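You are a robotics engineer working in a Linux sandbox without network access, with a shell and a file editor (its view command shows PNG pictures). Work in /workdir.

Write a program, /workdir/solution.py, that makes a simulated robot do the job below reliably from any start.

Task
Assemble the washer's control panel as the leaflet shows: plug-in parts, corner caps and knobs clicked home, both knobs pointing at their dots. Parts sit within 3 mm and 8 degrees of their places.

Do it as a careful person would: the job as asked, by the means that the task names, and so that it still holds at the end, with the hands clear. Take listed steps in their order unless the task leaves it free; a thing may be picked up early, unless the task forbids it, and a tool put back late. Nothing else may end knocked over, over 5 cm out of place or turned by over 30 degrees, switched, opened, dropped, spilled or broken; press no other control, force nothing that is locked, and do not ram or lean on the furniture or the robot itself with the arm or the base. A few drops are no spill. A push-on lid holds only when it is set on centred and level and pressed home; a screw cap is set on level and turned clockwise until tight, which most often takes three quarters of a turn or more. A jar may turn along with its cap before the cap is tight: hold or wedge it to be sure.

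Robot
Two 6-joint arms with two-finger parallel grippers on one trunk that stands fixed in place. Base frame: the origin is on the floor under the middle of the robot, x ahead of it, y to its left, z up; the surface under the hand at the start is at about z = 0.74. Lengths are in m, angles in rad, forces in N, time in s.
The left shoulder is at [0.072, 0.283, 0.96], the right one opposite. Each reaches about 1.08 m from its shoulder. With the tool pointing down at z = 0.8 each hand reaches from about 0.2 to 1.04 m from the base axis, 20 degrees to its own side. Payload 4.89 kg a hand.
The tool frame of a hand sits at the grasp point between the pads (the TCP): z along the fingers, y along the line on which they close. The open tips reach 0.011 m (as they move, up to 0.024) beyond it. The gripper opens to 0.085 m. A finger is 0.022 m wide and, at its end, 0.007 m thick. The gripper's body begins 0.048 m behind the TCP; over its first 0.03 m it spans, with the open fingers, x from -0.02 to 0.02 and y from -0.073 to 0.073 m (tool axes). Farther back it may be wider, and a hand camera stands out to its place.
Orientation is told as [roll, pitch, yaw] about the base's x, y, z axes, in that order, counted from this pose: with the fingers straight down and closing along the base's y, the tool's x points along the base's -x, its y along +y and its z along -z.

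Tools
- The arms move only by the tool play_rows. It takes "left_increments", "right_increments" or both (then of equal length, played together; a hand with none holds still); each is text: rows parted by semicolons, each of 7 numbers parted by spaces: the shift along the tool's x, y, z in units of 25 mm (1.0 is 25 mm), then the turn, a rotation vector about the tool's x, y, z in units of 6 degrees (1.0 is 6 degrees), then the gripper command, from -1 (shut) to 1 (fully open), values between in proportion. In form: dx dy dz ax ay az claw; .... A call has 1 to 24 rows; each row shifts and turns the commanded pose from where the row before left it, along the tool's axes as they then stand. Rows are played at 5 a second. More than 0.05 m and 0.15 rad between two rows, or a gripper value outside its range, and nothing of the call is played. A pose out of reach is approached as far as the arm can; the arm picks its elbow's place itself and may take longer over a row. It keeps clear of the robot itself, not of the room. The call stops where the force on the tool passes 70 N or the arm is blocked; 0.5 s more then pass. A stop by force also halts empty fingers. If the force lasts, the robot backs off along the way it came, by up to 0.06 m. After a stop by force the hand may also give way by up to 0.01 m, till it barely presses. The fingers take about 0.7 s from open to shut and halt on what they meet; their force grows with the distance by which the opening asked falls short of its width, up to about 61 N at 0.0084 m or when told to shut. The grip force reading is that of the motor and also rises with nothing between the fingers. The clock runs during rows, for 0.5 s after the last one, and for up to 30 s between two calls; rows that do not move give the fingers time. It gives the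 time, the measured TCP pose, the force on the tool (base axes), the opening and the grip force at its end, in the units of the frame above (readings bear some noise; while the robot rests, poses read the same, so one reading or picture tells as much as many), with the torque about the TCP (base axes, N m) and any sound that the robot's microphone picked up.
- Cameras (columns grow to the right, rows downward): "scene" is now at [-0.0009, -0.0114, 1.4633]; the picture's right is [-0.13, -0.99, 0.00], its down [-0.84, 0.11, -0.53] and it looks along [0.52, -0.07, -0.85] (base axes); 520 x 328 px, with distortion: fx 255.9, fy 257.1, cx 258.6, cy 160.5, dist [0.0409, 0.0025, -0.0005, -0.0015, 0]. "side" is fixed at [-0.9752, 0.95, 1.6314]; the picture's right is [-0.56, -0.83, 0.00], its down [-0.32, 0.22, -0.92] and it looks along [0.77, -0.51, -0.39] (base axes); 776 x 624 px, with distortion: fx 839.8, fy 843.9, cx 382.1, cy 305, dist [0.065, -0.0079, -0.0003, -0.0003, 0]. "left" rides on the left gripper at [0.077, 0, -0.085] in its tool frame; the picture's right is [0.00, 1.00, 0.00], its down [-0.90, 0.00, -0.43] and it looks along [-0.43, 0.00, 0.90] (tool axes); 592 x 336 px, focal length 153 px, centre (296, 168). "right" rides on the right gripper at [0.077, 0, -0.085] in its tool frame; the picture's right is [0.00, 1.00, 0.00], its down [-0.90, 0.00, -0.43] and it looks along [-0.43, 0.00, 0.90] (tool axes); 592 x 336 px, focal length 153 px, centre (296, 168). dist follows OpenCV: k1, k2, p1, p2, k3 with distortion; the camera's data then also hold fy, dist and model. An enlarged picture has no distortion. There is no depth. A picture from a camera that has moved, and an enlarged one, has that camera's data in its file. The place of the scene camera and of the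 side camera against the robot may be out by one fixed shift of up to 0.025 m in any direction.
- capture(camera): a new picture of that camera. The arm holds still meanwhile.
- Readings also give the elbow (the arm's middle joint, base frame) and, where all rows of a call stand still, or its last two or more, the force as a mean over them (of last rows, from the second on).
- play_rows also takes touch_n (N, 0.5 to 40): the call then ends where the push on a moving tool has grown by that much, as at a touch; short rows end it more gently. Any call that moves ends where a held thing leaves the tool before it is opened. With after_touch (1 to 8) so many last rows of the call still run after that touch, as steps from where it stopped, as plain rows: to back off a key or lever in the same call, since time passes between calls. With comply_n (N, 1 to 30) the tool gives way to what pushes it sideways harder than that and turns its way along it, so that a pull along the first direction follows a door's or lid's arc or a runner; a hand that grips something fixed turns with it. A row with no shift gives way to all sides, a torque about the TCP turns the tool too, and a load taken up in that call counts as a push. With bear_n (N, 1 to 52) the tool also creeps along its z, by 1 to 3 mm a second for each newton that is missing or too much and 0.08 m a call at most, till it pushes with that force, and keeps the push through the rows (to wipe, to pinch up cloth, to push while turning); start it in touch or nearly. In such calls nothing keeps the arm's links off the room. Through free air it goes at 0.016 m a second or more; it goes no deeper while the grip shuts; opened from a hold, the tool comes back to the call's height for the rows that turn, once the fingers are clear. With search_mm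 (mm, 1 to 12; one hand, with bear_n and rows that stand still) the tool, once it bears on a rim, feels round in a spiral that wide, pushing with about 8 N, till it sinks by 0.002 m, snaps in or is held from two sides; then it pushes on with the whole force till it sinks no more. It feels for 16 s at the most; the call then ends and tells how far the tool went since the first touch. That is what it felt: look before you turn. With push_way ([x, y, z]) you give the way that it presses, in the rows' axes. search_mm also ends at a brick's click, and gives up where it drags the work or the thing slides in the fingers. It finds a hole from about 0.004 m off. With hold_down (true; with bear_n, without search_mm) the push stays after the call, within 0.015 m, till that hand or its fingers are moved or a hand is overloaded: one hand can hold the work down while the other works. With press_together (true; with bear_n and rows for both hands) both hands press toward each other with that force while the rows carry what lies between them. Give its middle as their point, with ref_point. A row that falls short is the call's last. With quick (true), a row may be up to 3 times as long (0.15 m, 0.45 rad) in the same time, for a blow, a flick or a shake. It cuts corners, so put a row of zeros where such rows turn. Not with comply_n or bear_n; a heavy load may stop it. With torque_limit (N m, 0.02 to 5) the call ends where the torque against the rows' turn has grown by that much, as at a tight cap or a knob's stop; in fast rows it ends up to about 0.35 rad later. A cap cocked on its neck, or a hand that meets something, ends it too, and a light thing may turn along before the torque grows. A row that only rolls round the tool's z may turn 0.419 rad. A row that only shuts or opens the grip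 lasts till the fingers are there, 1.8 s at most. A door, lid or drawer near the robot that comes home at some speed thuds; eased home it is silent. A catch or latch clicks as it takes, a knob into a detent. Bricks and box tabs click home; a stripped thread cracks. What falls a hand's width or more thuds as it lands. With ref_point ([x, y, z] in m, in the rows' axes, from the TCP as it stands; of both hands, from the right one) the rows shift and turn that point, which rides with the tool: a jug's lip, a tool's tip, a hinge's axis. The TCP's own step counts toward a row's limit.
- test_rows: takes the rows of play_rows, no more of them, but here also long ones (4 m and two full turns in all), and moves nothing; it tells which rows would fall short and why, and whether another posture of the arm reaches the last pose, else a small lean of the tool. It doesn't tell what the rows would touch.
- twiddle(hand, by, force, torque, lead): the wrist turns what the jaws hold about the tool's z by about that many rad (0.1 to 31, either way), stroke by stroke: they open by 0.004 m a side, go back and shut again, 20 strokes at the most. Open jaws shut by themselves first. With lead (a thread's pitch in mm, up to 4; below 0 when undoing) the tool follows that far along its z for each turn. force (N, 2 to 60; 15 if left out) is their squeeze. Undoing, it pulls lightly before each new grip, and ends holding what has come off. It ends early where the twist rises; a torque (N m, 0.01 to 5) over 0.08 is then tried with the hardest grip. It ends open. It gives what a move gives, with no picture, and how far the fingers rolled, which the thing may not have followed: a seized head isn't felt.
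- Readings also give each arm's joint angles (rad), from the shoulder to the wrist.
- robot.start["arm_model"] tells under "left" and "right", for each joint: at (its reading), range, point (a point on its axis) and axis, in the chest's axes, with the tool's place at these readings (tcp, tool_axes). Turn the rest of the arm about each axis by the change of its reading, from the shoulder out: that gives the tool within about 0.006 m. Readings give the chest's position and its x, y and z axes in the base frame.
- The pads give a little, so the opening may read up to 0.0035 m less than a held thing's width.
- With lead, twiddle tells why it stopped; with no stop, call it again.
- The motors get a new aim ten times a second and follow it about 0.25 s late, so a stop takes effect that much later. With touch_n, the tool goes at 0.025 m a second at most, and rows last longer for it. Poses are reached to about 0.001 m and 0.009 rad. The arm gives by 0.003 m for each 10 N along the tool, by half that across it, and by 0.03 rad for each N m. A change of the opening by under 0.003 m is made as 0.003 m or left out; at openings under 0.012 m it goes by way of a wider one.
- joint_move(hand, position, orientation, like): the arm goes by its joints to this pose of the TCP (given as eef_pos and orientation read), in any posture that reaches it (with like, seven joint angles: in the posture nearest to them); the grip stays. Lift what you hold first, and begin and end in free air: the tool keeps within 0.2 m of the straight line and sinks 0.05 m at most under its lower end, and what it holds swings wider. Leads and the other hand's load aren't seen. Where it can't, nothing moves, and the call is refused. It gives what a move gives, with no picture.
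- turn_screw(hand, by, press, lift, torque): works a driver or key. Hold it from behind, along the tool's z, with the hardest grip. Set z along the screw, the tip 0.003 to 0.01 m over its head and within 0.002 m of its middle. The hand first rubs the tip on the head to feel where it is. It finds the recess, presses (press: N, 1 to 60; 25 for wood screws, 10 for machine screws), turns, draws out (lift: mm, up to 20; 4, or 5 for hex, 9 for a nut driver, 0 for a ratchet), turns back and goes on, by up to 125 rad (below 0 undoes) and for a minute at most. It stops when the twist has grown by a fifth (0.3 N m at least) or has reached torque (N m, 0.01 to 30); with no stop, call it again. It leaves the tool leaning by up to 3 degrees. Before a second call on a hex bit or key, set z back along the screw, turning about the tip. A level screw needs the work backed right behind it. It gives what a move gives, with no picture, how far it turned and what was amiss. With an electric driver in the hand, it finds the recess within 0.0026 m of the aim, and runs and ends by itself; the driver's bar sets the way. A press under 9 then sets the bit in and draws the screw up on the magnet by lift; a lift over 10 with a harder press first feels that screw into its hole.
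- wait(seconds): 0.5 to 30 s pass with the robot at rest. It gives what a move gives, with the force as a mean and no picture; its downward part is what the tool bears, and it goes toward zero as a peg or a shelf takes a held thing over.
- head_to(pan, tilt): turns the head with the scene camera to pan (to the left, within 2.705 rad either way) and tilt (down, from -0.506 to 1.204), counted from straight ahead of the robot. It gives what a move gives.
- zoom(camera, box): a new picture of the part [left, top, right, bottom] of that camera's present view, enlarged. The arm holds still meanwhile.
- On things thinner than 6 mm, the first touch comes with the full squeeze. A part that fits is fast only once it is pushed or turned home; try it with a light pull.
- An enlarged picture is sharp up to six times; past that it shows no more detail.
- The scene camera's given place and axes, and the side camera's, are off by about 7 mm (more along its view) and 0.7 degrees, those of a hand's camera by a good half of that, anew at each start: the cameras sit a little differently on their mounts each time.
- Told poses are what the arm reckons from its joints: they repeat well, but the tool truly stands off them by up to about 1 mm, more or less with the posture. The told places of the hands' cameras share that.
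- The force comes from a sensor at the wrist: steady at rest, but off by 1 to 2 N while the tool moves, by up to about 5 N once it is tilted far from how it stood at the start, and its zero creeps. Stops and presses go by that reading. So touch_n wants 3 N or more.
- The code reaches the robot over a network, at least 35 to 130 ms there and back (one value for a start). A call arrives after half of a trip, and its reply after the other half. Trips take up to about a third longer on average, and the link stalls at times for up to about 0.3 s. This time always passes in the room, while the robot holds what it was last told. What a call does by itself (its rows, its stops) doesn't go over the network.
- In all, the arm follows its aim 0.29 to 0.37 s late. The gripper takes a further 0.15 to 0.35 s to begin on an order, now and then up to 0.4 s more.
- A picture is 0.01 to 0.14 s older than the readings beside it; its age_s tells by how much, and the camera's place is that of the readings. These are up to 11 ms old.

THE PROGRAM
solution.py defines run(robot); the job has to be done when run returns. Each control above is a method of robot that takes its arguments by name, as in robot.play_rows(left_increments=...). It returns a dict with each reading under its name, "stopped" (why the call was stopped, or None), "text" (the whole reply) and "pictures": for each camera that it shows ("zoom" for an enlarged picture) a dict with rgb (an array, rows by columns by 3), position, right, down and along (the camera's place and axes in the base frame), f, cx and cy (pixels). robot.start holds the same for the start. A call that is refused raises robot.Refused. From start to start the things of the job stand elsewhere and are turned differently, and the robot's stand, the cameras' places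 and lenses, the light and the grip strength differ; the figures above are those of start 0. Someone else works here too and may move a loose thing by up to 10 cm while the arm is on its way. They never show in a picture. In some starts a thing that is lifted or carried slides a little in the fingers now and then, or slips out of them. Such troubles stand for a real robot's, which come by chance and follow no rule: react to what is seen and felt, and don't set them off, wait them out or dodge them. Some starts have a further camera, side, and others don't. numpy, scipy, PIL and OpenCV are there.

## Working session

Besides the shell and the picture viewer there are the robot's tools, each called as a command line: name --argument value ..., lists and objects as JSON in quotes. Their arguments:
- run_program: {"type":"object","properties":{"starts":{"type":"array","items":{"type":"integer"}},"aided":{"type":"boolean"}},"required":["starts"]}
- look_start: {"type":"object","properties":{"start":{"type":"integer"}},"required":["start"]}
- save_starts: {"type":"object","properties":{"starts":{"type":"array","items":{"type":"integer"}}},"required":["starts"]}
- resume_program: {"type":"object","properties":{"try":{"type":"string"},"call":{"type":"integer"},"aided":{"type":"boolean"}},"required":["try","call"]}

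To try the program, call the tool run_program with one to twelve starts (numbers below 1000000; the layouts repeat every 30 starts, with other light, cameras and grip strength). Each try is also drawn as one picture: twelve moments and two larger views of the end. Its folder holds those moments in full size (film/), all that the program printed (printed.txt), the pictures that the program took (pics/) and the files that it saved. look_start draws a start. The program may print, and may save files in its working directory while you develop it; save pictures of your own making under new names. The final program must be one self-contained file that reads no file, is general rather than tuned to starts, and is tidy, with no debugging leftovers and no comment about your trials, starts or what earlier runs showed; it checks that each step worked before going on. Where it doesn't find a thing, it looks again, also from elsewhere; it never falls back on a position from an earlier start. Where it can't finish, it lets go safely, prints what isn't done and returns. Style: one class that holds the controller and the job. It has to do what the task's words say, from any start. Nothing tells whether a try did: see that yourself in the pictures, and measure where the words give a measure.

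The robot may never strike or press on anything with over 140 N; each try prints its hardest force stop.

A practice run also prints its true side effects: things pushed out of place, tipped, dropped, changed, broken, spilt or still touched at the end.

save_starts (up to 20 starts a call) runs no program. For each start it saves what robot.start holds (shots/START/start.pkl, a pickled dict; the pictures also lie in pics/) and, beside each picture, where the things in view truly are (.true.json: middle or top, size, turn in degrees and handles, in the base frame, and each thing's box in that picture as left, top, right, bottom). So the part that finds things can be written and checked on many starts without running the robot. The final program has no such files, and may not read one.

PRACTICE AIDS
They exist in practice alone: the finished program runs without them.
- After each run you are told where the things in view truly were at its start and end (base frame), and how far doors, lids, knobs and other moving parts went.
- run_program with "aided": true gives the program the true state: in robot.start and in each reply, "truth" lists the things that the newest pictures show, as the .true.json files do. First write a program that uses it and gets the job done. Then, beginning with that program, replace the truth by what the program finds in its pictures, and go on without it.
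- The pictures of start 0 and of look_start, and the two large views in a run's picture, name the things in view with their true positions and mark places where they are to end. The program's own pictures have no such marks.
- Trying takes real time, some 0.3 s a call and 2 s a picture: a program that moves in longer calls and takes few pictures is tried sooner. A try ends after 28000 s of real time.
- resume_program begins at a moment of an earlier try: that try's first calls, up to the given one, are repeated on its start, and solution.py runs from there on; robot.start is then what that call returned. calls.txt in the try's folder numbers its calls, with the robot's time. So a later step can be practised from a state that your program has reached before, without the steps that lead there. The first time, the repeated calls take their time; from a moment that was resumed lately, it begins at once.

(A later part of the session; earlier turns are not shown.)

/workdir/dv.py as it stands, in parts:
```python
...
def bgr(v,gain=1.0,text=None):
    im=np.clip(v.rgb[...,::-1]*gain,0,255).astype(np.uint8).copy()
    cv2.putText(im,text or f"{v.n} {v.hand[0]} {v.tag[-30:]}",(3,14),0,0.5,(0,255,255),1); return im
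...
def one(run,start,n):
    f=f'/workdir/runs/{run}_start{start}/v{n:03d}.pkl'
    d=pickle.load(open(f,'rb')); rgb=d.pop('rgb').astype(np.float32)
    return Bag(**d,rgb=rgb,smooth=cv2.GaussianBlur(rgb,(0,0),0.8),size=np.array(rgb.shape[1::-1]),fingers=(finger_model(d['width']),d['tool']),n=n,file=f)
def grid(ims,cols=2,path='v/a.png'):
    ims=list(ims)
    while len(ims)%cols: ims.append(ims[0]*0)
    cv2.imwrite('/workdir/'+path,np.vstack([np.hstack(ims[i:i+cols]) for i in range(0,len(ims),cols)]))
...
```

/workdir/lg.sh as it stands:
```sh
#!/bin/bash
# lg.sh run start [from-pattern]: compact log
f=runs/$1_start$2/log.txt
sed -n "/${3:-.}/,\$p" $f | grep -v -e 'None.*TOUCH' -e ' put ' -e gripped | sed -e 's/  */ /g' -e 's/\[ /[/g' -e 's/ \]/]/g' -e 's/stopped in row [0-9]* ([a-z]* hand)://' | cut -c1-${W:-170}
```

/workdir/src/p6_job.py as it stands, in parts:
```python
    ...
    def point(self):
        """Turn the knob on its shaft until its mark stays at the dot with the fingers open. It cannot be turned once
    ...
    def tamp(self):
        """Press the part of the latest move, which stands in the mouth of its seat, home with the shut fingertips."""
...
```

run_program --starts '[50,51,52,53,54,55,56,57,58,59,60,61]'

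```text
start 50: the program ran to its end; ended at 1489 s after 905 calls; force stops 0; side effects: none; picture: runs/024_start50/film.png
truly, at the start (base frame, m): control board middle [0.48, 0.093, 0.768], turned -94.0 degrees; power button middle [0.293, -0.181, 0.756], turned -111.0 degrees; programme button middle [0.42, -0.297, 0.756], turned 77.0 degrees; programme button middle [0.295, -0.11, 0.756], turned 161.0 degrees; programme button middle [0.627, -0.272, 0.756], turned -29.0 degrees; programme button middle [0.42, -0.13, 0.756], turned -11.0 degrees; start button middle [0.622, -0.174, 0.756], turned 124.0 degrees; panel fascia middle [0.306, 0.115, 0.75], turned 84.0 degrees; motor relay middle [0.551, 0.536, 0.748], turned -76.0 degrees; pump relay middle [0.285, 0.37, 0.748], turned 44.0 degrees; valve relay middle [0.572, 0.325, 0.748], turned 178.0 degrees; fuse carrier middle [0.359, 0.496, 0.745], turned 58.0 degrees; display module middle [0.617, 0.08, 0.752], turned 154.0 degrees; round buzzer middle [0.622, 0.322, 0.749], turned 31.0 degrees; corner cap middle [0.533, 0.28, 0.748], turned 174.0 degrees; corner cap middle [0.467, 0.277, 0.748], turned -68.0 degrees
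truly, at the end (base frame, m): control board middle [0.482, 0.094, 0.768], turned -93.0 degrees; power button middle [0.457, 0.185, 0.774], turned -83.0 degrees; programme button middle [0.455, 0.15, 0.774], turned 134.0 degrees; programme button middle [0.448, 0.042, 0.774], turned 127.0 degrees; programme button middle [0.453, 0.113, 0.774], turned 27.0 degrees; programme button middle [0.451, 0.078, 0.774], turned 16.0 degrees; start button middle [0.446, 0.006, 0.774], turned 151.0 degrees; panel fascia middle [0.482, 0.094, 0.79], turned -93.0 degrees; motor relay middle [0.509, 0.154, 0.763], turned 87.0 degrees; valve relay middle [0.483, 0.216, 0.763], turned 87.0 degrees; fuse carrier middle [0.473, 0.014, 0.763], turned 88.0 degrees; display module middle [0.51, 0.092, 0.768], turned 87.0 degrees; round buzzer middle [0.468, -0.028, 0.762], turned 28.0 degrees; corner cap middle [0.528, 0.227, 0.792], turned 111.0 degrees; corner cap middle [0.436, -0.04, 0.792], turned -11.0 degrees; corner cap middle [0.452, 0.232, 0.792], turned -37.0 degrees
blue relay: it is no longer where it was
white button: it slipped out of the fingers
fascia: it slipped out of the fingers
The panel is assembled.

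start 51: the program ran to its end; ended at 1342 s after 851 calls; force stops 0; side effects: none; picture: runs/024_start51/film.png
truly, at the start (base frame, m): control board middle [0.52, -0.05, 0.768], turned -90.0 degrees; power button middle [0.657, -0.051, 0.756], turned -86.0 degrees; programme button middle [0.41, -0.36, 0.756], turned -83.0 degrees; programme button middle [0.589, -0.39, 0.756], turned -147.0 degrees; programme button middle [0.576, -0.235, 0.756], turned -80.0 degrees; programme button middle [0.657, -0.133, 0.756], turned -70.0 degrees; start button middle [0.495, -0.45, 0.756], turned -83.0 degrees; panel fascia middle [0.342, -0.047, 0.75], turned -94.0 degrees; motor relay middle [0.619, 0.103, 0.748], turned -1.0 degrees; pump relay middle [0.544, 0.222, 0.748], turned -168.0 degrees; valve relay middle [0.477, 0.363, 0.748], turned -179.0 degrees; fuse carrier middle [0.462, 0.213, 0.745], turned -64.0 degrees; display module middle [0.645, 0.259, 0.752], turned -66.0 degrees; round buzzer middle [0.627, 0.17, 0.749], turned 114.0 degrees; corner cap middle [0.63, 0.062, 0.748], turned -118.0 degrees; corner cap middle [0.334, 0.288, 0.748], turned -81.0 degrees
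truly, at the end (base frame, m): control board middle [0.52, -0.049, 0.768], turned -90.0 degrees; power button middle [0.49, 0.04, 0.774], turned -86.0 degrees; programme button middle [0.49, -0.031, 0.774], turned -23.0 degrees; programme button middle [0.49, -0.067, 0.774], turned -86.0 degrees; programme button middle [0.49, 0.004, 0.774], turned 11.0 degrees; programme button middle [0.49, -0.103, 0.774], turned -70.0 degrees; start button middle [0.49, -0.14, 0.774], turned -22.0 degrees; panel fascia middle [0.52, -0.049, 0.79], turned -90.0 degrees; motor relay middle [0.544, 0.013, 0.763], turned -90.0 degrees; pump relay middle [0.544, -0.111, 0.763], turned -90.0 degrees; valve relay middle [0.514, 0.073, 0.763], turned -90.0 degrees; fuse carrier middle [0.516, -0.13, 0.763], turned -90.0 degrees; display module middle [0.548, -0.049, 0.768], turned 90.0 degrees; round buzzer middle [0.514, -0.172, 0.762], turned 115.0 degrees; corner cap middle [0.558, -0.185, 0.792], turned -117.0 degrees; corner cap middle [0.558, 0.087, 0.792], turned -110.0 degrees
fascia: it slipped out of the fingers
knob: it slipped out of the fingers
The panel is assembled.

start 52: the program ran to its end; ended at 1460 s after 725 calls; force stops 0; side effects: none; picture: runs/024_start52/film.png
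truly, at the start (base frame, m): control board middle [0.584, 0.107, 0.768], turned -92.0 degrees; power button middle [0.625, -0.153, 0.756], turned 38.0 degrees; programme button middle [0.679, -0.248, 0.756], turned 13.0 degrees; programme button middle [0.536, -0.174, 0.756], turned -101.0 degrees; programme button middle [0.39, -0.116, 0.756], turned -51.0 degrees; programme button middle [0.646, -0.324, 0.756], turned -74.0 degrees; start button middle [0.675, -0.03, 0.756], turned -80.0 degrees; panel fascia middle [0.42, 0.1, 0.75], turned -90.0 degrees; motor relay middle [0.54, 0.397, 0.748], turned 155.0 degrees; pump relay middle [0.332, 0.234, 0.748], turned -53.0 degrees; valve relay middle [0.339, 0.298, 0.748], turned -163.0 degrees; fuse carrier middle [0.346, 0.165, 0.745], turned 95.0 degrees; display module middle [0.693, 0.069, 0.752], turned 136.0 degrees; round buzzer middle [0.472, 0.389, 0.749], turned -41.0 degrees; corner cap middle [0.53, 0.303, 0.748], turned -30.0 degrees; corner cap middle [0.529, 0.449, 0.748], turned -64.0 degrees
truly, at the end (base frame, m): control board middle [0.584, 0.107, 0.768], turned -92.0 degrees; power button middle [0.625, -0.153, 0.756], turned 38.0 degrees; programme button middle [0.679, -0.248, 0.756], turned 13.0 degrees; programme button middle [0.536, -0.174, 0.756], turned -101.0 degrees; programme button middle [0.39, -0.116, 0.756], turned -51.0 degrees; programme button middle [0.646, -0.324, 0.756], turned -74.0 degrees; start button middle [0.675, -0.03, 0.756], turned -80.0 degrees; panel fascia middle [0.42, 0.1, 0.75], turned -90.0 degrees; motor relay middle [0.61, 0.168, 0.763], turned -92.0 degrees; pump relay middle [0.088, 0.178, 0.056], turned -12.0 degrees; valve relay middle [0.582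, 0.229, 0.763], turned 88.0 degrees; fuse carrier middle [0.346, 0.165, 0.745], turned 95.0 degrees; display module middle [0.693, 0.069, 0.752], turned 136.0 degrees; round buzzer middle [0.472, 0.389, 0.749], turned -41.0 degrees; corner cap middle [0.53, 0.303, 0.748], turned -30.0 degrees; corner cap middle [0.529, 0.449, 0.748], turned -64.0 degrees
orange relay: it was not found
orange relay: no arm can take it from where it is
orange relay: it was not found
orange relay: it was not found
orange relay: it was not found
orange relay: it was not found
Not done: orange relay, buzzer, fuse, display, red button, white button, white button, white button, white button, green button, fascia, corner cap, corner cap, corner cap, corner cap, knob, knob

start 53: the program ran to its end; ended at 2517 s after 1496 calls; force stops 0; side effects: none; picture: runs/024_start53/film.png
truly, at the start (base frame, m): control board middle [0.821, -0.059, 0.768], turned -89.0 degrees; power button middle [0.921, -0.146, 0.756], turned 56.0 degrees; programme button middle [0.829, -0.387, 0.756], turned -178.0 degrees; programme button middle [0.763, -0.388, 0.756], turned 138.0 degrees; programme button middle [0.813, -0.302, 0.756], turned -121.0 degrees; programme button middle [0.715, -0.416, 0.756], turned 176.0 degrees; start button middle [0.62, -0.35, 0.756], turned 100.0 degrees; panel fascia middle [0.667, -0.074, 0.75], turned -89.0 degrees; motor relay middle [0.655, 0.347, 0.748], turned -87.0 degrees; pump relay middle [0.893, 0.385, 0.748], turned -14.0 degrees; valve relay middle [0.946, 0.012, 0.748], turned 118.0 degrees; fuse carrier middle [0.863, 0.187, 0.745], turned 12.0 degrees; display module middle [0.597, 0.213, 0.752], turned -4.0 degrees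; round buzzer middle [0.969, 0.131, 0.749], turned 71.0 degrees; corner cap middle [0.783, 0.118, 0.748], turned -44.0 degrees; corner cap middle [0.781, 0.218, 0.748], turned 42.0 degrees
truly, at the end (base frame, m): control board middle [0.822, -0.059, 0.768], turned -89.0 degrees; power button middle [0.791, 0.031, 0.774], turned 86.0 degrees; programme button middle [0.792, -0.077, 0.774], turned -117.0 degrees; programme button middle [0.791, -0.041, 0.774], turned -162.0 degrees; programme button middle [0.793, -0.113, 0.774], turned -120.0 degrees; programme button middle [0.791, -0.005, 0.774], turned -112.0 degrees; start button middle [0.793, -0.149, 0.774], turned 134.0 degrees; panel fascia middle [0.822, -0.059, 0.79], turned -89.0 degrees; motor relay middle [0.845, 0.004, 0.763], turned 90.0 degrees; pump relay middle [0.847, -0.12, 0.763], turned -90.0 degrees; valve relay middle [0.814, 0.063, 0.763], turned 91.0 degrees; fuse carrier middle [0.819, -0.139, 0.763], turned 92.0 degrees; display module middle [0.85, -0.058, 0.767], turned 91.0 degrees; round buzzer middle [0.817, -0.181, 0.762], turned 42.0 degrees; corner cap middle [0.858, 0.078, 0.792], turned 17.0 degrees; corner cap middle [0.776, -0.153, 0.765], turned -1.0 degrees
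yellow relay: it was not found
yellow relay: it was not found
yellow relay: it was not found
buzzer: it was not found
white button: it slipped out of the fingers
corner cap: it slipped out of the fingers
corner cap: it slipped out of the fingers
corner cap: it was not found
corner cap: it was not found
corner cap: it was not found
corner cap: it was not found
corner cap: it was not found
Not done: corner cap, knob, knob

start 54: the program ran to its end; ended at 1358 s after 899 calls; force stops 0; side effects: none; picture: runs/024_start54/film.png
truly, at the start (base frame, m): control board middle [0.562, 0.018, 0.768], turned 91.0 degrees; power button middle [0.334, -0.16, 0.756], turned 36.0 degrees; programme button middle [0.63, -0.222, 0.756], turned -6.0 degrees; programme button middle [0.653, -0.098, 0.756], turned 147.0 degrees; programme button middle [0.699, -0.292, 0.756], turned 32.0 degrees; programme button middle [0.385, -0.26, 0.756], turned -43.0 degrees; start button middle [0.653, -0.281, 0.756], turned 154.0 degrees; panel fascia middle [0.392, 0.048, 0.75], turned -76.0 degrees; motor relay middle [0.648, 0.314, 0.748], turned 163.0 degrees; pump relay middle [0.52, 0.349, 0.748], turned -17.0 degrees; valve relay middle [0.529, 0.42, 0.748], turned -14.0 degrees; fuse carrier middle [0.409, 0.336, 0.745], turned 67.0 degrees; display module middle [0.578, 0.307, 0.752], turned 136.0 degrees; round buzzer middle [0.605, 0.415, 0.749], turned -145.0 degrees; corner cap middle [0.425, 0.279, 0.748], turned 167.0 degrees; corner cap middle [0.495, 0.284, 0.748], turned -160.0 degrees
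truly, at the end (base frame, m): control board middle [0.563, 0.018, 0.768], turned 90.0 degrees; power button middle [0.594, -0.072, 0.774], turned 36.0 degrees; programme button middle [0.594, -0.036, 0.774], turned 54.0 degrees; programme button middle [0.593, 0.0, 0.774], turned 177.0 degrees; programme button middle [0.593, 0.072, 0.774], turned 138.0 degrees; programme button middle [0.593, 0.036, 0.774], turned 15.0 degrees; start button middle [0.592, 0.108, 0.774], turned -175.0 degrees; panel fascia middle [0.563, 0.017, 0.79], turned 90.0 degrees; motor relay middle [0.539, -0.044, 0.763], turned -90.0 degrees; pump relay middle [0.538, 0.08, 0.763], turned -90.0 degrees; valve relay middle [0.57, -0.104, 0.763], turned 90.0 degrees; fuse carrier middle [0.566, 0.098, 0.763], turned 91.0 degrees; display module middle [0.535, 0.017, 0.767], turned -90.0 degrees; round buzzer middle [0.568, 0.14, 0.762], turned -145.0 degrees; corner cap middle [0.6, 0.154, 0.792], turned 167.0 degrees; corner cap middle [0.602, -0.118, 0.792], turned 171.0 degrees
blue relay: it slipped out of the fingers
blue relay: the fingers met something on their way down
white button: it slipped out of the fingers
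fascia: it slipped out of the fingers
The panel is assembled.

start 55: the program ran to its end; ended at 1262 s after 696 calls; force stops 0; side effects: none; picture: runs/024_start55/film.png
truly, at the start (base frame, m): control board middle [0.515, -0.117, 0.768], turned -89.0 degrees; power button middle [0.562, -0.326, 0.756], turned -179.0 degrees; programme button middle [0.614, -0.113, 0.756], turned -34.0 degrees; programme button middle [0.516, -0.431, 0.756], turned 180.0 degrees; programme button middle [0.61, -0.243, 0.756], turned -28.0 degrees; programme button middle [0.492, -0.491, 0.756], turned 80.0 degrees; start button middle [0.419, -0.512, 0.756], turned -127.0 degrees; panel fascia middle [0.328, -0.357, 0.75], turned 88.0 degrees; motor relay middle [0.37, 0.243, 0.748], turned 152.0 degrees; pump relay middle [0.594, 0.161, 0.748], turned -101.0 degrees; valve relay middle [0.517, 0.214, 0.748], turned 15.0 degrees; fuse carrier middle [0.356, 0.148, 0.745], turned 122.0 degrees; display module middle [0.459, 0.076, 0.752], turned -27.0 degrees; round buzzer middle [0.428, -0.141, 0.749], turned -82.0 degrees; corner cap middle [0.354, -0.118, 0.748], turned 2.0 degrees; corner cap middle [0.41, 0.166, 0.748], turned -43.0 degrees
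truly, at the end (base frame, m): control board middle [0.515, -0.117, 0.768], turned -89.0 degrees; power button middle [0.562, -0.326, 0.756], turned -179.0 degrees; programme button middle [0.614, -0.113, 0.756], turned -34.0 degrees; programme button middle [0.516, -0.431, 0.756], turned 180.0 degrees; programme button middle [0.61, -0.243, 0.756], turned -28.0 degrees; programme button middle [0.492, -0.491, 0.756], turned 80.0 degrees; start button middle [0.419, -0.512, 0.756], turned -127.0 degrees; panel fascia middle [0.328, -0.357, 0.75], turned 88.0 degrees; motor relay middle [0.538, -0.054, 0.763], turned 91.0 degrees; pump relay middle [0.54, -0.178, 0.763], turned -89.0 degrees; valve relay middle [0.507, 0.005, 0.763], turned 91.0 degrees; fuse carrier middle [0.513, -0.197, 0.764], turned -88.0 degrees; display module middle [0.153, -0.119, 0.058], turned -5.0 degrees; round buzzer middle [0.511, -0.239, 0.762], turned -89.0 degrees; corner cap middle [0.354, -0.118, 0.748], turned 2.0 degrees; corner cap middle [0.41, 0.166, 0.748], turned -43.0 degrees
display: it slipped out of the fingers
display: it slipped out of the fingers
display: it slipped out of the fingers
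display: it was not found
display: it was not found
display: it was not found
display: it was not found
Not done: display, red button, white button, white button, white button, white button, green button, fascia, corner cap, corner cap, corner cap, corner cap, knob, knob

start 56: the program ran to its end; ended at 1376 s after 802 calls; force stops 0; side effects: cp face is still touched; picture: runs/024_start56/film.png
truly, at the start (base frame, m): control board middle [0.501, -0.01, 0.768], turned -90.0 degrees; power button middle [0.447, -0.289, 0.756], turned -31.0 degrees; programme button middle [0.647, -0.247, 0.756], turned -45.0 degrees; programme button middle [0.524, -0.282, 0.756], turned 59.0 degrees; programme button middle [0.554, -0.405, 0.756], turned 87.0 degrees; programme button middle [0.579, -0.302, 0.756], turned 145.0 degrees; start button middle [0.459, -0.353, 0.756], turned -42.0 degrees; panel fascia middle [0.373, -0.028, 0.75], turned -92.0 degrees; motor relay middle [0.641, 0.074, 0.748], turned -51.0 degrees; pump relay middle [0.602, 0.249, 0.748], turned 177.0 degrees; valve relay middle [0.621, 0.159, 0.748], turned 10.0 degrees; fuse carrier middle [0.358, 0.184, 0.745], turned 126.0 degrees; display module middle [0.533, 0.19, 0.752], turned 178.0 degrees; round buzzer middle [0.543, 0.328, 0.749], turned -151.0 degrees; corner cap middle [0.454, 0.178, 0.748], turned 22.0 degrees; corner cap middle [0.497, 0.247, 0.748], turned 146.0 degrees
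truly, at the end (base frame, m): control board middle [0.548, -0.361, 0.768], turned -177.0 degrees; power button middle [0.636, -0.327, 0.774], turned -88.0 degrees; programme button middle [0.6, -0.329, 0.774], turned 165.0 degrees; programme button middle [0.528, -0.333, 0.774], turned 33.0 degrees; programme button middle [0.492, -0.334, 0.774], turned 6.0 degrees; programme button middle [0.564, -0.331, 0.774], turned 109.0 degrees; start button middle [0.456, -0.336, 0.774], turned -68.0 degrees; panel fascia middle [0.271, -0.46, 0.81], turned -157.0 degrees; motor relay middle [0.611, -0.382, 0.763], turned 2.0 degrees; pump relay middle [0.487, -0.388, 0.763], turned -177.0 degrees; valve relay middle [0.669, -0.35, 0.764], turned 3.0 degrees; fuse carrier middle [0.468, -0.361, 0.763], turned 2.0 degrees; display module middle [0.549, -0.389, 0.767], turned 3.0 degrees; round buzzer middle [0.426, -0.361, 0.762], turned 121.0 degrees; corner cap middle [0.454, 0.178, 0.748], turned 22.0 degrees; corner cap middle [0.497, 0.247, 0.748], turned 146.0 degrees
display: it slipped out of the fingers
white button: it slipped out of the fingers
green button: it is no longer where it was
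fascia: it slipped out of the fingers
fascia: the board is no longer where it was
fascia: the right arm did not get there (stopped in row 22 (right hand): the arm was blocked (hand on something outside); the commanded pose is now the measured one)
fascia: the right arm did not get there (stopped in row 6 (right hand): the arm was blocked (hand on something outside); the commanded pose is now the measured one)
fascia: the right arm did not get there (stopped in row 3 (right hand): the arm was blocked (hand on something outside); the commanded pose is now the measured one)
fascia: the right arm did not get there (stopped in row 3 (right hand): the arm was blocked (hand on something outside); the commanded pose is now the measured one)
fascia: the right arm did not get there (stopped in row 3 (right hand): the arm was blocked (hand on something outside); the commanded pose is now the measured one)
fascia: the right arm did not get there (stopped in row 3 (right hand): the arm was blocked (hand on something outside); the commanded pose is now the measured one)
Not done: fascia, corner cap, corner cap, corner cap, corner cap, knob, knob

start 57: the program ran to its end; ended at 1395 s after 906 calls; force stops 0; side effects: none; picture: runs/024_start57/film.png
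truly, at the start (base frame, m): control board middle [0.521, 0.018, 0.768], turned -105.0 degrees; power button middle [0.379, -0.309, 0.756], turned -129.0 degrees; programme button middle [0.424, -0.395, 0.756], turned 18.0 degrees; programme button middle [0.258, -0.264, 0.756], turned -15.0 degrees; programme button middle [0.392, -0.225, 0.756], turned -35.0 degrees; programme button middle [0.665, -0.408, 0.756], turned -43.0 degrees; start button middle [0.438, -0.185, 0.756], turned -2.0 degrees; panel fascia middle [0.3, -0.064, 0.75], turned -92.0 degrees; motor relay middle [0.565, 0.263, 0.748], turned -67.0 degrees; pump relay middle [0.478, 0.383, 0.748], turned 122.0 degrees; valve relay middle [0.242, 0.144, 0.748], turned 51.0 degrees; fuse carrier middle [0.344, 0.373, 0.745], turned 50.0 degrees; display module middle [0.494, 0.264, 0.752], turned 73.0 degrees; round buzzer middle [0.612, 0.331, 0.749], turned -55.0 degrees; corner cap middle [0.387, 0.113, 0.748], turned -68.0 degrees; corner cap middle [0.396, 0.291, 0.748], turned -27.0 degrees
truly, at the end (base frame, m): control board middle [0.521, 0.018, 0.768], turned -104.0 degrees; power button middle [0.514, 0.112, 0.774], turned -85.0 degrees; programme button middle [0.497, 0.043, 0.774], turned 93.0 degrees; programme button middle [0.478, -0.027, 0.774], turned 30.0 degrees; programme button middle [0.506, 0.077, 0.774], turned 17.0 degrees; programme button middle [0.488, 0.008, 0.774], turned 1.0 degrees; start button middle [0.47, -0.062, 0.774], turned 12.0 degrees; panel fascia middle [0.521, 0.018, 0.79], turned -104.0 degrees; motor relay middle [0.56, 0.072, 0.763], turned -104.0 degrees; pump relay middle [0.529, -0.048, 0.763], turned 77.0 degrees; fuse carrier middle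 [0.497, -0.059, 0.763], turned 76.0 degrees; display module middle [0.548, 0.011, 0.768], turned -105.0 degrees; round buzzer middle [0.485, -0.099, 0.762], turned -70.0 degrees; corner cap middle [0.524, -0.124, 0.792], turned -83.0 degrees; corner cap middle [0.592, 0.14, 0.792], turned -42.0 degrees; corner cap middle [0.518, 0.159, 0.792], turned 153.0 degrees
yellow relay: it slipped out of the fingers
display: it slipped out of the fingers
white button: it slipped out of the fingers
fascia: it slipped out of the fingers
knob: it slipped out of the fingers
The panel is assembled.

start 58: the program ran to its end; ended at 1536 s after 976 calls; force stops 0; side effects: none; picture: runs/024_start58/film.png
truly, at the start (base frame, m): control board middle [0.497, -0.055, 0.768], turned -90.0 degrees; power button middle [0.477, -0.34, 0.756], turned 157.0 degrees; programme button middle [0.448, -0.29, 0.756], turned -64.0 degrees; programme button middle [0.595, -0.009, 0.756], turned 119.0 degrees; programme button middle [0.669, -0.187, 0.756], turned -58.0 degrees; programme button middle [0.402, -0.256, 0.756], turned -109.0 degrees; start button middle [0.331, -0.299, 0.756], turned -30.0 degrees; panel fascia middle [0.345, -0.056, 0.75], turned -101.0 degrees; motor relay middle [0.584, 0.128, 0.748], turned 31.0 degrees; pump relay middle [0.629, 0.072, 0.748], turned -174.0 degrees; valve relay middle [0.648, 0.223, 0.748], turned -94.0 degrees; fuse carrier middle [0.645, 0.152, 0.745], turned -6.0 degrees; display module middle [0.543, 0.217, 0.752], turned 5.0 degrees; round buzzer middle [0.582, 0.054, 0.749], turned 140.0 degrees; corner cap middle [0.411, 0.137, 0.748], turned -163.0 degrees; corner cap middle [0.408, 0.202, 0.748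], turned 5.0 degrees
truly, at the end (base frame, m): control board middle [0.498, -0.055, 0.768], turned -89.0 degrees; power button middle [0.467, 0.035, 0.774], turned -172.0 degrees; programme button middle [0.469, -0.109, 0.774], turned -64.0 degrees; programme button middle [0.469, -0.037, 0.774], turned 120.0 degrees; programme button middle [0.468, -0.001, 0.774], turned 3.0 degrees; programme button middle [0.469, -0.073, 0.774], turned -48.0 degrees; start button middle [0.47, -0.145, 0.774], turned 1.0 degrees; panel fascia middle [0.498, -0.054, 0.79], turned -89.0 degrees; motor relay middle [0.522, 0.008, 0.763], turned -89.0 degrees; pump relay middle [0.523, -0.116, 0.763], turned -88.0 degrees; valve relay middle [0.491, 0.067, 0.763], turned 91.0 degrees; fuse carrier middle [0.495, -0.135, 0.763], turned -89.0 degrees; display module middle [0.527, -0.054, 0.768], turned 91.0 degrees; round buzzer middle [0.494, -0.177, 0.762], turned 139.0 degrees; corner cap middle [0.459, 0.081, 0.792], turned -164.0 degrees; corner cap middle [0.538, -0.19, 0.792], turned -24.0 degrees
yellow relay: it slipped out of the fingers
buzzer: it slipped out of the fingers
fuse: it slipped out of the fingers
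fascia: it slipped out of the fingers
corner cap: it slipped out of the fingers
The panel is assembled.

start 59: the program ran to its end; ended at 1424 s after 893 calls; force stops 0; side effects: none; picture: runs/024_start59/film.png
truly, at the start (base frame, m): control board middle [0.62, -0.016, 0.768], turned -90.0 degrees; power button middle [0.528, -0.166, 0.756], turned -52.0 degrees; programme button middle [0.747, -0.382, 0.756], turned -175.0 degrees; programme button middle [0.65, -0.462, 0.756], turned 125.0 degrees; programme button middle [0.509, -0.355, 0.756], turned 4.0 degrees; programme button middle [0.686, -0.242, 0.756], turned 56.0 degrees; start button middle [0.599, -0.442, 0.756], turned -158.0 degrees; panel fascia middle [0.42, -0.048, 0.75], turned -92.0 degrees; motor relay middle [0.689, 0.379, 0.748], turned 133.0 degrees; pump relay middle [0.439, 0.294, 0.748], turned -30.0 degrees; valve relay middle [0.419, 0.212, 0.748], turned 162.0 degrees; fuse carrier middle [0.617, 0.292, 0.745], turned -145.0 degrees; display module middle [0.725, -0.071, 0.752], turned -23.0 degrees; round buzzer middle [0.702, 0.096, 0.749], turned -120.0 degrees; corner cap middle [0.668, 0.217, 0.748], turned 43.0 degrees; corner cap middle [0.73, 0.226, 0.748], turned 7.0 degrees
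truly, at the end (base frame, m): control board middle [0.621, -0.016, 0.768], turned -90.0 degrees; power button middle [0.591, 0.074, 0.774], turned -22.0 degrees; programme button middle [0.591, 0.003, 0.774], turned -5.0 degrees; programme button middle [0.591, -0.07, 0.774], turned 155.0 degrees; programme button middle [0.591, 0.039, 0.774], turned 65.0 degrees; programme button middle [0.591, -0.033, 0.774], turned 116.0 degrees; start button middle [0.591, -0.105, 0.774], turned -98.0 degrees; panel fascia middle [0.621, -0.015, 0.79], turned -90.0 degrees; motor relay middle [0.646, 0.046, 0.763], turned 90.0 degrees; pump relay middle [0.645, -0.078, 0.763], turned 90.0 degrees; valve relay middle [0.615, 0.106, 0.763], turned 90.0 degrees; fuse carrier middle [0.617, -0.096, 0.763], turned -89.0 degrees; display module middle [0.649, -0.016, 0.767], turned 90.0 degrees; round buzzer middle [0.615, -0.137, 0.762], turned -90.0 degrees; corner cap middle [0.659, 0.12, 0.792], turned 42.0 degrees; corner cap middle [0.583, 0.121, 0.792], turned -19.0 degrees
yellow relay: it slipped out of the fingers
orange relay: it slipped out of the fingers
white button: it slipped out of the fingers
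white button: it slipped out of the fingers
white button: it is no longer where it was
The panel is assembled.

start 60: the program ran to its end; ended at 1150 s after 708 calls; force stops 0; side effects: none; picture: runs/024_start60/film.png
truly, at the start (base frame, m): control board middle [0.504, -0.045, 0.768], turned -91.0 degrees; power button middle [0.594, -0.268, 0.756], turned -103.0 degrees; programme button middle [0.602, 0.034, 0.756], turned -78.0 degrees; programme button middle [0.578, -0.373, 0.756], turned -45.0 degrees; programme button middle [0.62, -0.2, 0.756], turned -17.0 degrees; programme button middle [0.527, -0.422, 0.756], turned 124.0 degrees; start button middle [0.427, -0.331, 0.756], turned -76.0 degrees; panel fascia middle [0.341, -0.045, 0.75], turned -95.0 degrees; motor relay middle [0.61, 0.086, 0.748], turned 37.0 degrees; pump relay middle [0.471, 0.145, 0.748], turned -48.0 degrees; valve relay middle [0.294, 0.195, 0.748], turned -111.0 degrees; fuse carrier middle [0.582, 0.283, 0.745], turned -140.0 degrees; display module middle [0.582, 0.216, 0.752], turned 115.0 degrees; round buzzer middle [0.673, 0.228, 0.749], turned -39.0 degrees; corner cap middle [0.651, 0.023, 0.748], turned 37.0 degrees; corner cap middle [0.495, 0.195, 0.748], turned 87.0 degrees
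truly, at the end (base frame, m): control board middle [0.505, -0.046, 0.768], turned -91.0 degrees; power button middle [0.476, 0.044, 0.774], turned -74.0 degrees; programme button middle [0.475, -0.028, 0.774], turned -49.0 degrees; programme button middle [0.474, -0.099, 0.774], turned -46.0 degrees; programme button middle [0.476, 0.008, 0.774], turned 42.0 degrees; programme button middle [0.475, -0.064, 0.774], turned -146.0 degrees; start button middle [0.473, -0.136, 0.774], turned -47.0 degrees; panel fascia middle [0.547, -0.425, 0.75], turned 179.0 degrees; motor relay middle [0.53, 0.015, 0.763], turned -91.0 degrees; pump relay middle [0.527, -0.109, 0.763], turned -91.0 degrees; valve relay middle [0.501, 0.076, 0.763], turned -91.0 degrees; fuse carrier middle [0.499, -0.126, 0.763], turned 89.0 degrees; display module middle [0.533, -0.047, 0.768], turned 89.0 degrees; round buzzer middle [0.496, -0.168, 0.762], turned -40.0 degrees; corner cap middle [0.651, 0.023, 0.748], turned 37.0 degrees; corner cap middle [0.495, 0.195, 0.748], turned 87.0 degrees
fuse: it slipped out of the fingers
fuse: it slipped out of the fingers
fascia: it slipped out of the fingers
fascia: it did not meet the table
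fascia: it did not meet the table
fascia: it did not meet the table
fascia: it did not meet the table
fascia: it did not meet the table
fascia: it did not meet the table
fascia: it did not meet the table
fascia: it did not meet the table
fascia: it did not meet the table
fascia: it did not meet the table
fascia: it did not meet the table
fascia: it did not meet the table
fascia: it did not meet the table
fascia: it did not meet the table
fascia: it did not meet the table
fascia: it did not meet the table
fascia: it did not meet the table
fascia: it did not meet the table
fascia: it did not meet the table
fascia: it did not meet the table
fascia: it did not meet the table
fascia: it did not meet the table
fascia: it did not meet the table
Not done: fascia, corner cap, corner cap, corner cap, corner cap, knob, knob

start 61: the program ran to its end; ended at 1198 s after 774 calls; force stops 0; side effects: none; picture: runs/024_start61/film.png
truly, at the start (base frame, m): control board middle [0.588, 0.069, 0.768], turned 71.0 degrees; power button middle [0.352, -0.154, 0.756], turned -144.0 degrees; programme button middle [0.455, 0.024, 0.756], turned -33.0 degrees; programme button middle [0.318, -0.099, 0.756], turned 77.0 degrees; programme button middle [0.547, -0.196, 0.756], turned 70.0 degrees; programme button middle [0.567, -0.266, 0.756], turned -178.0 degrees; start button middle [0.373, -0.32, 0.756], turned 146.0 degrees; panel fascia middle [0.37, 0.1, 0.75], turned -90.0 degrees; motor relay middle [0.348, 0.53, 0.748], turned 70.0 degrees; pump relay middle [0.641, 0.439, 0.748], turned -167.0 degrees; valve relay middle [0.609, 0.283, 0.748], turned 156.0 degrees; fuse carrier middle [0.49, 0.511, 0.745], turned -88.0 degrees; display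 module middle [0.463, 0.374, 0.752], turned 78.0 degrees; round buzzer middle [0.454, 0.284, 0.749], turned 146.0 degrees; corner cap middle [0.555, 0.258, 0.748], turned -40.0 degrees; corner cap middle [0.653, 0.271, 0.748], turned -165.0 degrees
truly, at the end (base frame, m): control board middle [0.588, 0.069, 0.768], turned 71.0 degrees; power button middle [0.588, -0.026, 0.774], turned -162.0 degrees; programme button middle [0.611, 0.042, 0.774], turned -22.0 degrees; programme button middle [0.599, 0.007, 0.774], turned 88.0 degrees; programme button middle [0.622, 0.076, 0.774], turned 112.0 degrees; programme button middle [0.634, 0.11, 0.774], turned -137.0 degrees; start button middle [0.645, 0.144, 0.774], turned 157.0 degrees; panel fascia middle [0.588, 0.068, 0.79], turned 72.0 degrees; motor relay middle [0.546, 0.017, 0.763], turned -109.0 degrees; pump relay middle [0.585, 0.135, 0.763], turned 72.0 degrees; valve relay middle [0.555, -0.049, 0.764], turned -108.0 degrees; fuse carrier middle [0.617, 0.143, 0.763], turned -108.0 degrees; display module middle [0.561, 0.077, 0.768], turned 72.0 degrees; round buzzer middle [0.632, 0.182, 0.762], turned 128.0 degrees; corner cap middle [0.595, 0.21, 0.792], turned -29.0 degrees; corner cap middle [0.667, 0.185, 0.792], turned 176.0 degrees
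fascia: it slipped out of the fingers
fascia: no arm can take it from where it is
The panel is assembled.
```

```bash
cd /workdir
./lg.sh 024 52 | grep -A28 "orange" | head -60; grep -n " put \|gripped" runs/024_start52/log.txt | head -12 | cut -c1-170
```

```text
 239.4 c132 examine orange relay 46 [(0.92, [-0.8, -0.6, 0.0]), (0.68, [0.8, 0.6, 0.0]), (0.64, [-0.8, -0.6, 0.0]), (0.54, [0.6, -0.8, 0.0])]
 244.8 c135 mark 47 0.98 0.496
 244.8 c135 PLAN orange relay plumb left [340.8 240.1 748.5] [82.9 -41.5 -41.5] -> [305.4 262.3 748.5] [86.6 28.8 28.8] score 16.2 w 22.0 +9.0
 249.9 c137 pick 48 1.0 131 [-0.2 0. -0.3] [0. -0.1 -0.] 0.0314
 255.0 c140 down [0.3 0.1 0.1] [0.1 -0. 0.]
 268.6 c148 examine orange relay 50 [(0.97, [0.6, -0.8, 0.0]), (0.64, [0.6, -0.8, 0.0]), (0.56, [-0.8, -0.6, 0.0]), (0.55, [0.8, 0.6, 0.0])]
 274.8 c150 mark 51 1.0 0.484
 274.8 c150 PLAN orange relay tipping left [305.8 262.7 748.5] [86.7 28.5 28.5] -> [292.3 253.8 740.] [-0. 0. -173.6] score 16.0 w 20.0 +9.0
 281.9 c153 pick 52 0.82 162 [-1. 0. -1.] [0. 0.1 0.] 0.0288
 285.8 c155 down [0.6 0.1 0.1] [0.2 -0.2 0.2]
 299.5 c161 ~ thud 
 306.1 c166 examine orange relay 55 [(0.45, [-1.0, -0.1, 0.0]), (0.43, [-0.1, 1.0, 0.0]), (0.4, [1.0, 0.1, 0.0]), (0.37, [0.1, -1.0, 0.0])]
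 310.0 c168 mark 56 0.29 0.022
 314.1 c170 mark 57 0.34 -0.02
 318.2 c172 mark 58 0.3 0.505
 327.6 c175 mark 59 0.32 -0.031
 327.6 c175 mark 56 0.25 -0.221
 327.6 c175 mark 59 0.31 -0.096
 327.6 c175 mark 55 0.35 -0.011
 327.6 c175 mark 55 0.34 -0.007
 337.2 c179 examine orange relay 61 [(0.26, [0.6, 0.8, 0.0]), (0.18, [-0.6, -0.8, 0.0]), (0.18, [0.4, -0.9, 0.0]), (0.18, [0.4, 0.9, 0.0])]
 414.7 c223 TROUBLE orange relay it was not found
 445.3 c238 newcomer -0.08
 460.0 c245 newcomer -0.07
 481.2 c253 inspect orange relay 88 3 0.66 [336.2 164.9 742.2] [66.4 73.2 72.] [346. 161. 752.]
 481.2 c253 TROUBLE orange relay no arm can take it from where it is
 506.4 c265 newcomer -0.08
 523.7 c274 newcomer -0.08
 536.4 c280 inspect orange relay 99 3 0.19 [615.2 -155.6 751.] [-125.7 -22.8 -110.2] [627. -153. 752.]
 536.4 c280 inspect orange relay 99 3 0.23 [631.9 -158.3 757.7] [-42. -107.4 -28.] [627. -153. 752.]
 567.2 c290 inspect orange relay 102 3 0.22 [626.7 -141.9 758.1] [78.8 -87.8 54.7] [627. -153. 752.]
 567.2 c290 inspect orange relay 102 3 0.17 [641. -150.4 746.9] [131.5 6.8 -114.6] [627. -153. 752.]
 577.8 c293 examine blue relay 106 [(0.98, [0.4, 0.9, 0.0]), (0.89, [-0.4, -0.9, 0.0]), (0.68, [-0.4, -0.9, 0.0]), (0.65, [0.4, 0.9, 0.0])]
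 583.7 c295 mark 107 0.99 0.368
 583.7 c295 PLAN blue relay plumb left [535.4 388. 748.5] [25.3 113.3 113.3] -> [561. 367. 748.5] [5.2 -124.8 -124.8] score 16.5 w 22.0 +9.0
 588.9 c297 pick 108 0.97 135 [-0.1 0. 0.1] [0. -0. -0.] 0.0317
 592.8 c299 down [-1. 0.6 0.6] [-0.2 -0.1 -0.]
 604.0 c307 examine blue relay 110 [(0.98, [-0.1, 1.0, 0.0]), (0.88, [0.1, -1.0, 0.0]), (0.6, [-0.1, 1.0, 0.0]), (0.52, [0.1, -1.0, 0.0])]
 609.1 c309 mark 111 0.98 0.361
 609.1 c309 PLAN blue relay tipping left [561.8 366.8 748.5] [4.8 -125. -125.] -> [561. 377.7 740.] [-0. 0. 94.4] score 16.5 w 20.0 +9.0
 616.3 c312 pick 112 0.84 166 [-0.5 0. -0.4] [-0. 0.2 0.] 0.0288
 621.4 c315 down [-0.6 -0.5 -0.4] [-0.1 0.1 -0.2]
 636.2 c323 examine blue relay 114 [(1.0, [0.0, 0.0, 1.0]), (0.82, [-0.1, 1.0, 0.0]), (0.8, [0.1, -1.0, 0.0]), (0.71, [0.0, 0.0, -1.0])]
 636.2 c323 mark 114 1.0 0.441
 636.2 c323 PLAN blue relay plumb left [562.3 378.1 740.] [0. 0. 94.] -> [611.8 167.5 752.3] [-0. -0. -92.2] score 9.5 w 17.0 +9.0
 641.4 c325 pick 115 1.0 238 [-0. 0. 0.] [0. 0. -0.] 0.0269
 645.3 c327 down [0.1 -0.6 -0.2] [-0.2 -0.3 -0.2]
 647.1 c329 load 116 [0.82, 0.82, 0.82] 226 [0.4 -0.1 0.] [0.2 0.3 0.6]
 654.4 c332 load 117 [0.89, 0.91, 0.22] 224 [0. 0.1 -0.2] [-0.2 -0.1 0.]
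 654.4 c333 board 118 0.78 852 [-1.4 -1.1 0.] [0. 0. -0.1]
 656.1 c335 load 119 [0.92, 0.37, 0.31] 196 [0. -0.1 0.2] [0.3 0.3 0.3]
 656.1 c335 board 119 0.61 474 [0. 0.3 0.] [0. 0. -0.]
 656.1 c335 off [-0.2 0.9 10.8] [0. 0.3 -0.1]
 657.5 c337 load 120 [0.92, 0.36, 0.31] 196 [0. 0.2 -0.1] [-0.4 -0.2 -0.4]
 657.5 c337 board 120 0.62 483 [0.1 -0.1 0.] [0. 0. 0.]
 657.5 c337 off [-0.2 0.1 10.9] [0.4 0.1 0.3]
 659.5 c338 push 4 [-0.8 0.3 5.7] [0.5 0.2 0.2] [0.6, -0.2, -1.2] 0.0166
 661.1 c339 push 12 [-0.5 0.2 4.6] [0.5 0.2 0.2] [-0.1, 0.1, 0.3] 0.0166
 663.0 c340 push 20 [-0.7 0.2 3.1] [0.5 0.3 0.2] [0.5, -0.2, 0.0] 0.0166
 665.6 c341 ~ snap  TOUCH
9: 149.5 c73 gripped 0.0198 46.3 [0.4, -0.3, 0.4]
11: 154.4 c75 put True [ 0.  -0.4 -0.6] [ 0.1  0.  -0.1] 0.0198 [0.4, -0.4, 0.5]
17: 179.1 c88 gripped 0.0198 46.0 [0.6, 0.4, 0.9]
19: 186.9 c90 put True [ 0.4 -0.5 -0.1] [ 0.   0.1 -0.3] 0.0198 [0.6, 1.8, 0.1]
25: 203.8 c101 gripped 0.0166 45.7 [0.0, 0.0, -0.1]
57: 256.8 c141 gripped 0.0221 46.0 [-0.2, -0.2, -0.2]
59: 263.3 c143 put True [ 0.4 -0.1 -0.2] [0.1 0.  0.1] 0.0221 [0.4, 0.0, 0.2]
65: 287.6 c156 gripped 0.0198 45.7 [0.8, -0.1, 0.2]
67: 296.7 c159 put True [-0.4  0.1 -0.5] [-0.4 -0.  -0. ] 0.0198 [0.8, -0.4, 0.7]
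95: 594.6 c300 gripped 0.0221 46.1 [0.1, 0.0, 0.2]
97: 599.5 c302 put True [-0.9  0.2 -0.2] [-0.1  0.1 -0.3] 0.0221 [0.2, -0.2, 1.3]
103: 623.0 c316 gripped 0.0198 45.7 [0.6, 2.4, -0.5]
```

```bash
cd /workdir && cat > t18.py <<'E'
from dv import *
ims=[bgr(one('024',52,n),1.3) for n in (49,52,53,54)]
grid(ims,2)
for n in (52,53,54): print(n, one('024',52,n).call)
E
python3 t18.py; awk '$1>=155 && $1<=163' runs/024_start52/motion.txt; grep -n "def free_spots" -A18 src/p6_job.py | head -5
```

```text
52 153
53 163
54 165
155 285.8 left 0.32134 0.23996 0.80253 0.0 0.8378 -0.9346 0.3218 0.2401 0.7675 0.004 0.842 -0.935 1.1 0.1 0.2 0.0288 0
156 287.6 left 0.32134 0.23996 0.76753 0.0 0.8378 -0.9346 0.3218 0.2401 0.7675 0.004 0.842 -0.935 0.8 -0.1 0.2 0.0198 0
157 293.2 left 0.32134 0.23996 0.76753 0.0 0.8378 -0.9346 0.2948 0.2346 0.8246 0.005 -0.735 1.681 0.4 -0.8 -0.6 0.0198 0
158 294.4 left 0.29451 0.23493 0.82484 0.0045 -0.7288 1.6816 0.2945 0.2353 0.7932 0.005 -0.735 1.681 0.2 -1.1 -0.3 0.0198 0
159 296.7 left 0.29451 0.23493 0.79368 0.0045 -0.7288 1.6816 0.2949 0.2347 0.7681 0.005 -0.735 1.681 0.8 -0.4 0.7 0.0198 1
160 298.3 left 0.29451 0.23493 0.7681 0.0045 -0.7288 1.6816 0.2949 0.2347 0.7681 0.005 -0.733 1.681 0.8 -0.6 -0.2 0.0269 0
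161 299.5 left 0.29451 0.23493 0.7681 0.0045 -0.7288 1.6816 0.2946 0.2347 0.8081 0.005 -0.733 1.681 0.6 -1.0 -0.8 0.0269 0
162 303.7 left 0.29451 0.23493 0.8081 0.0045 -0.7288 1.6816 0.324 0.2532 0.8809 0.002 -0.002 -0.003 -0.1 -0.1 0.1 0.0269 0
143:    def free_spots(self, part, near):
144-        """Clear places on the table, from which an arm can also reach the part's seat; the nearest first."""
145-        known = [apply(T, thing.cloud) for thing, T in self.scene() if thing is not LEAFLET] + self.ground
146-        known += [blob.place for blob in self.loose
147-                  if any(unlikeness(blob, other) < 1.6 for other in KINDS if other.paint not in ("black", "grey"))]
```

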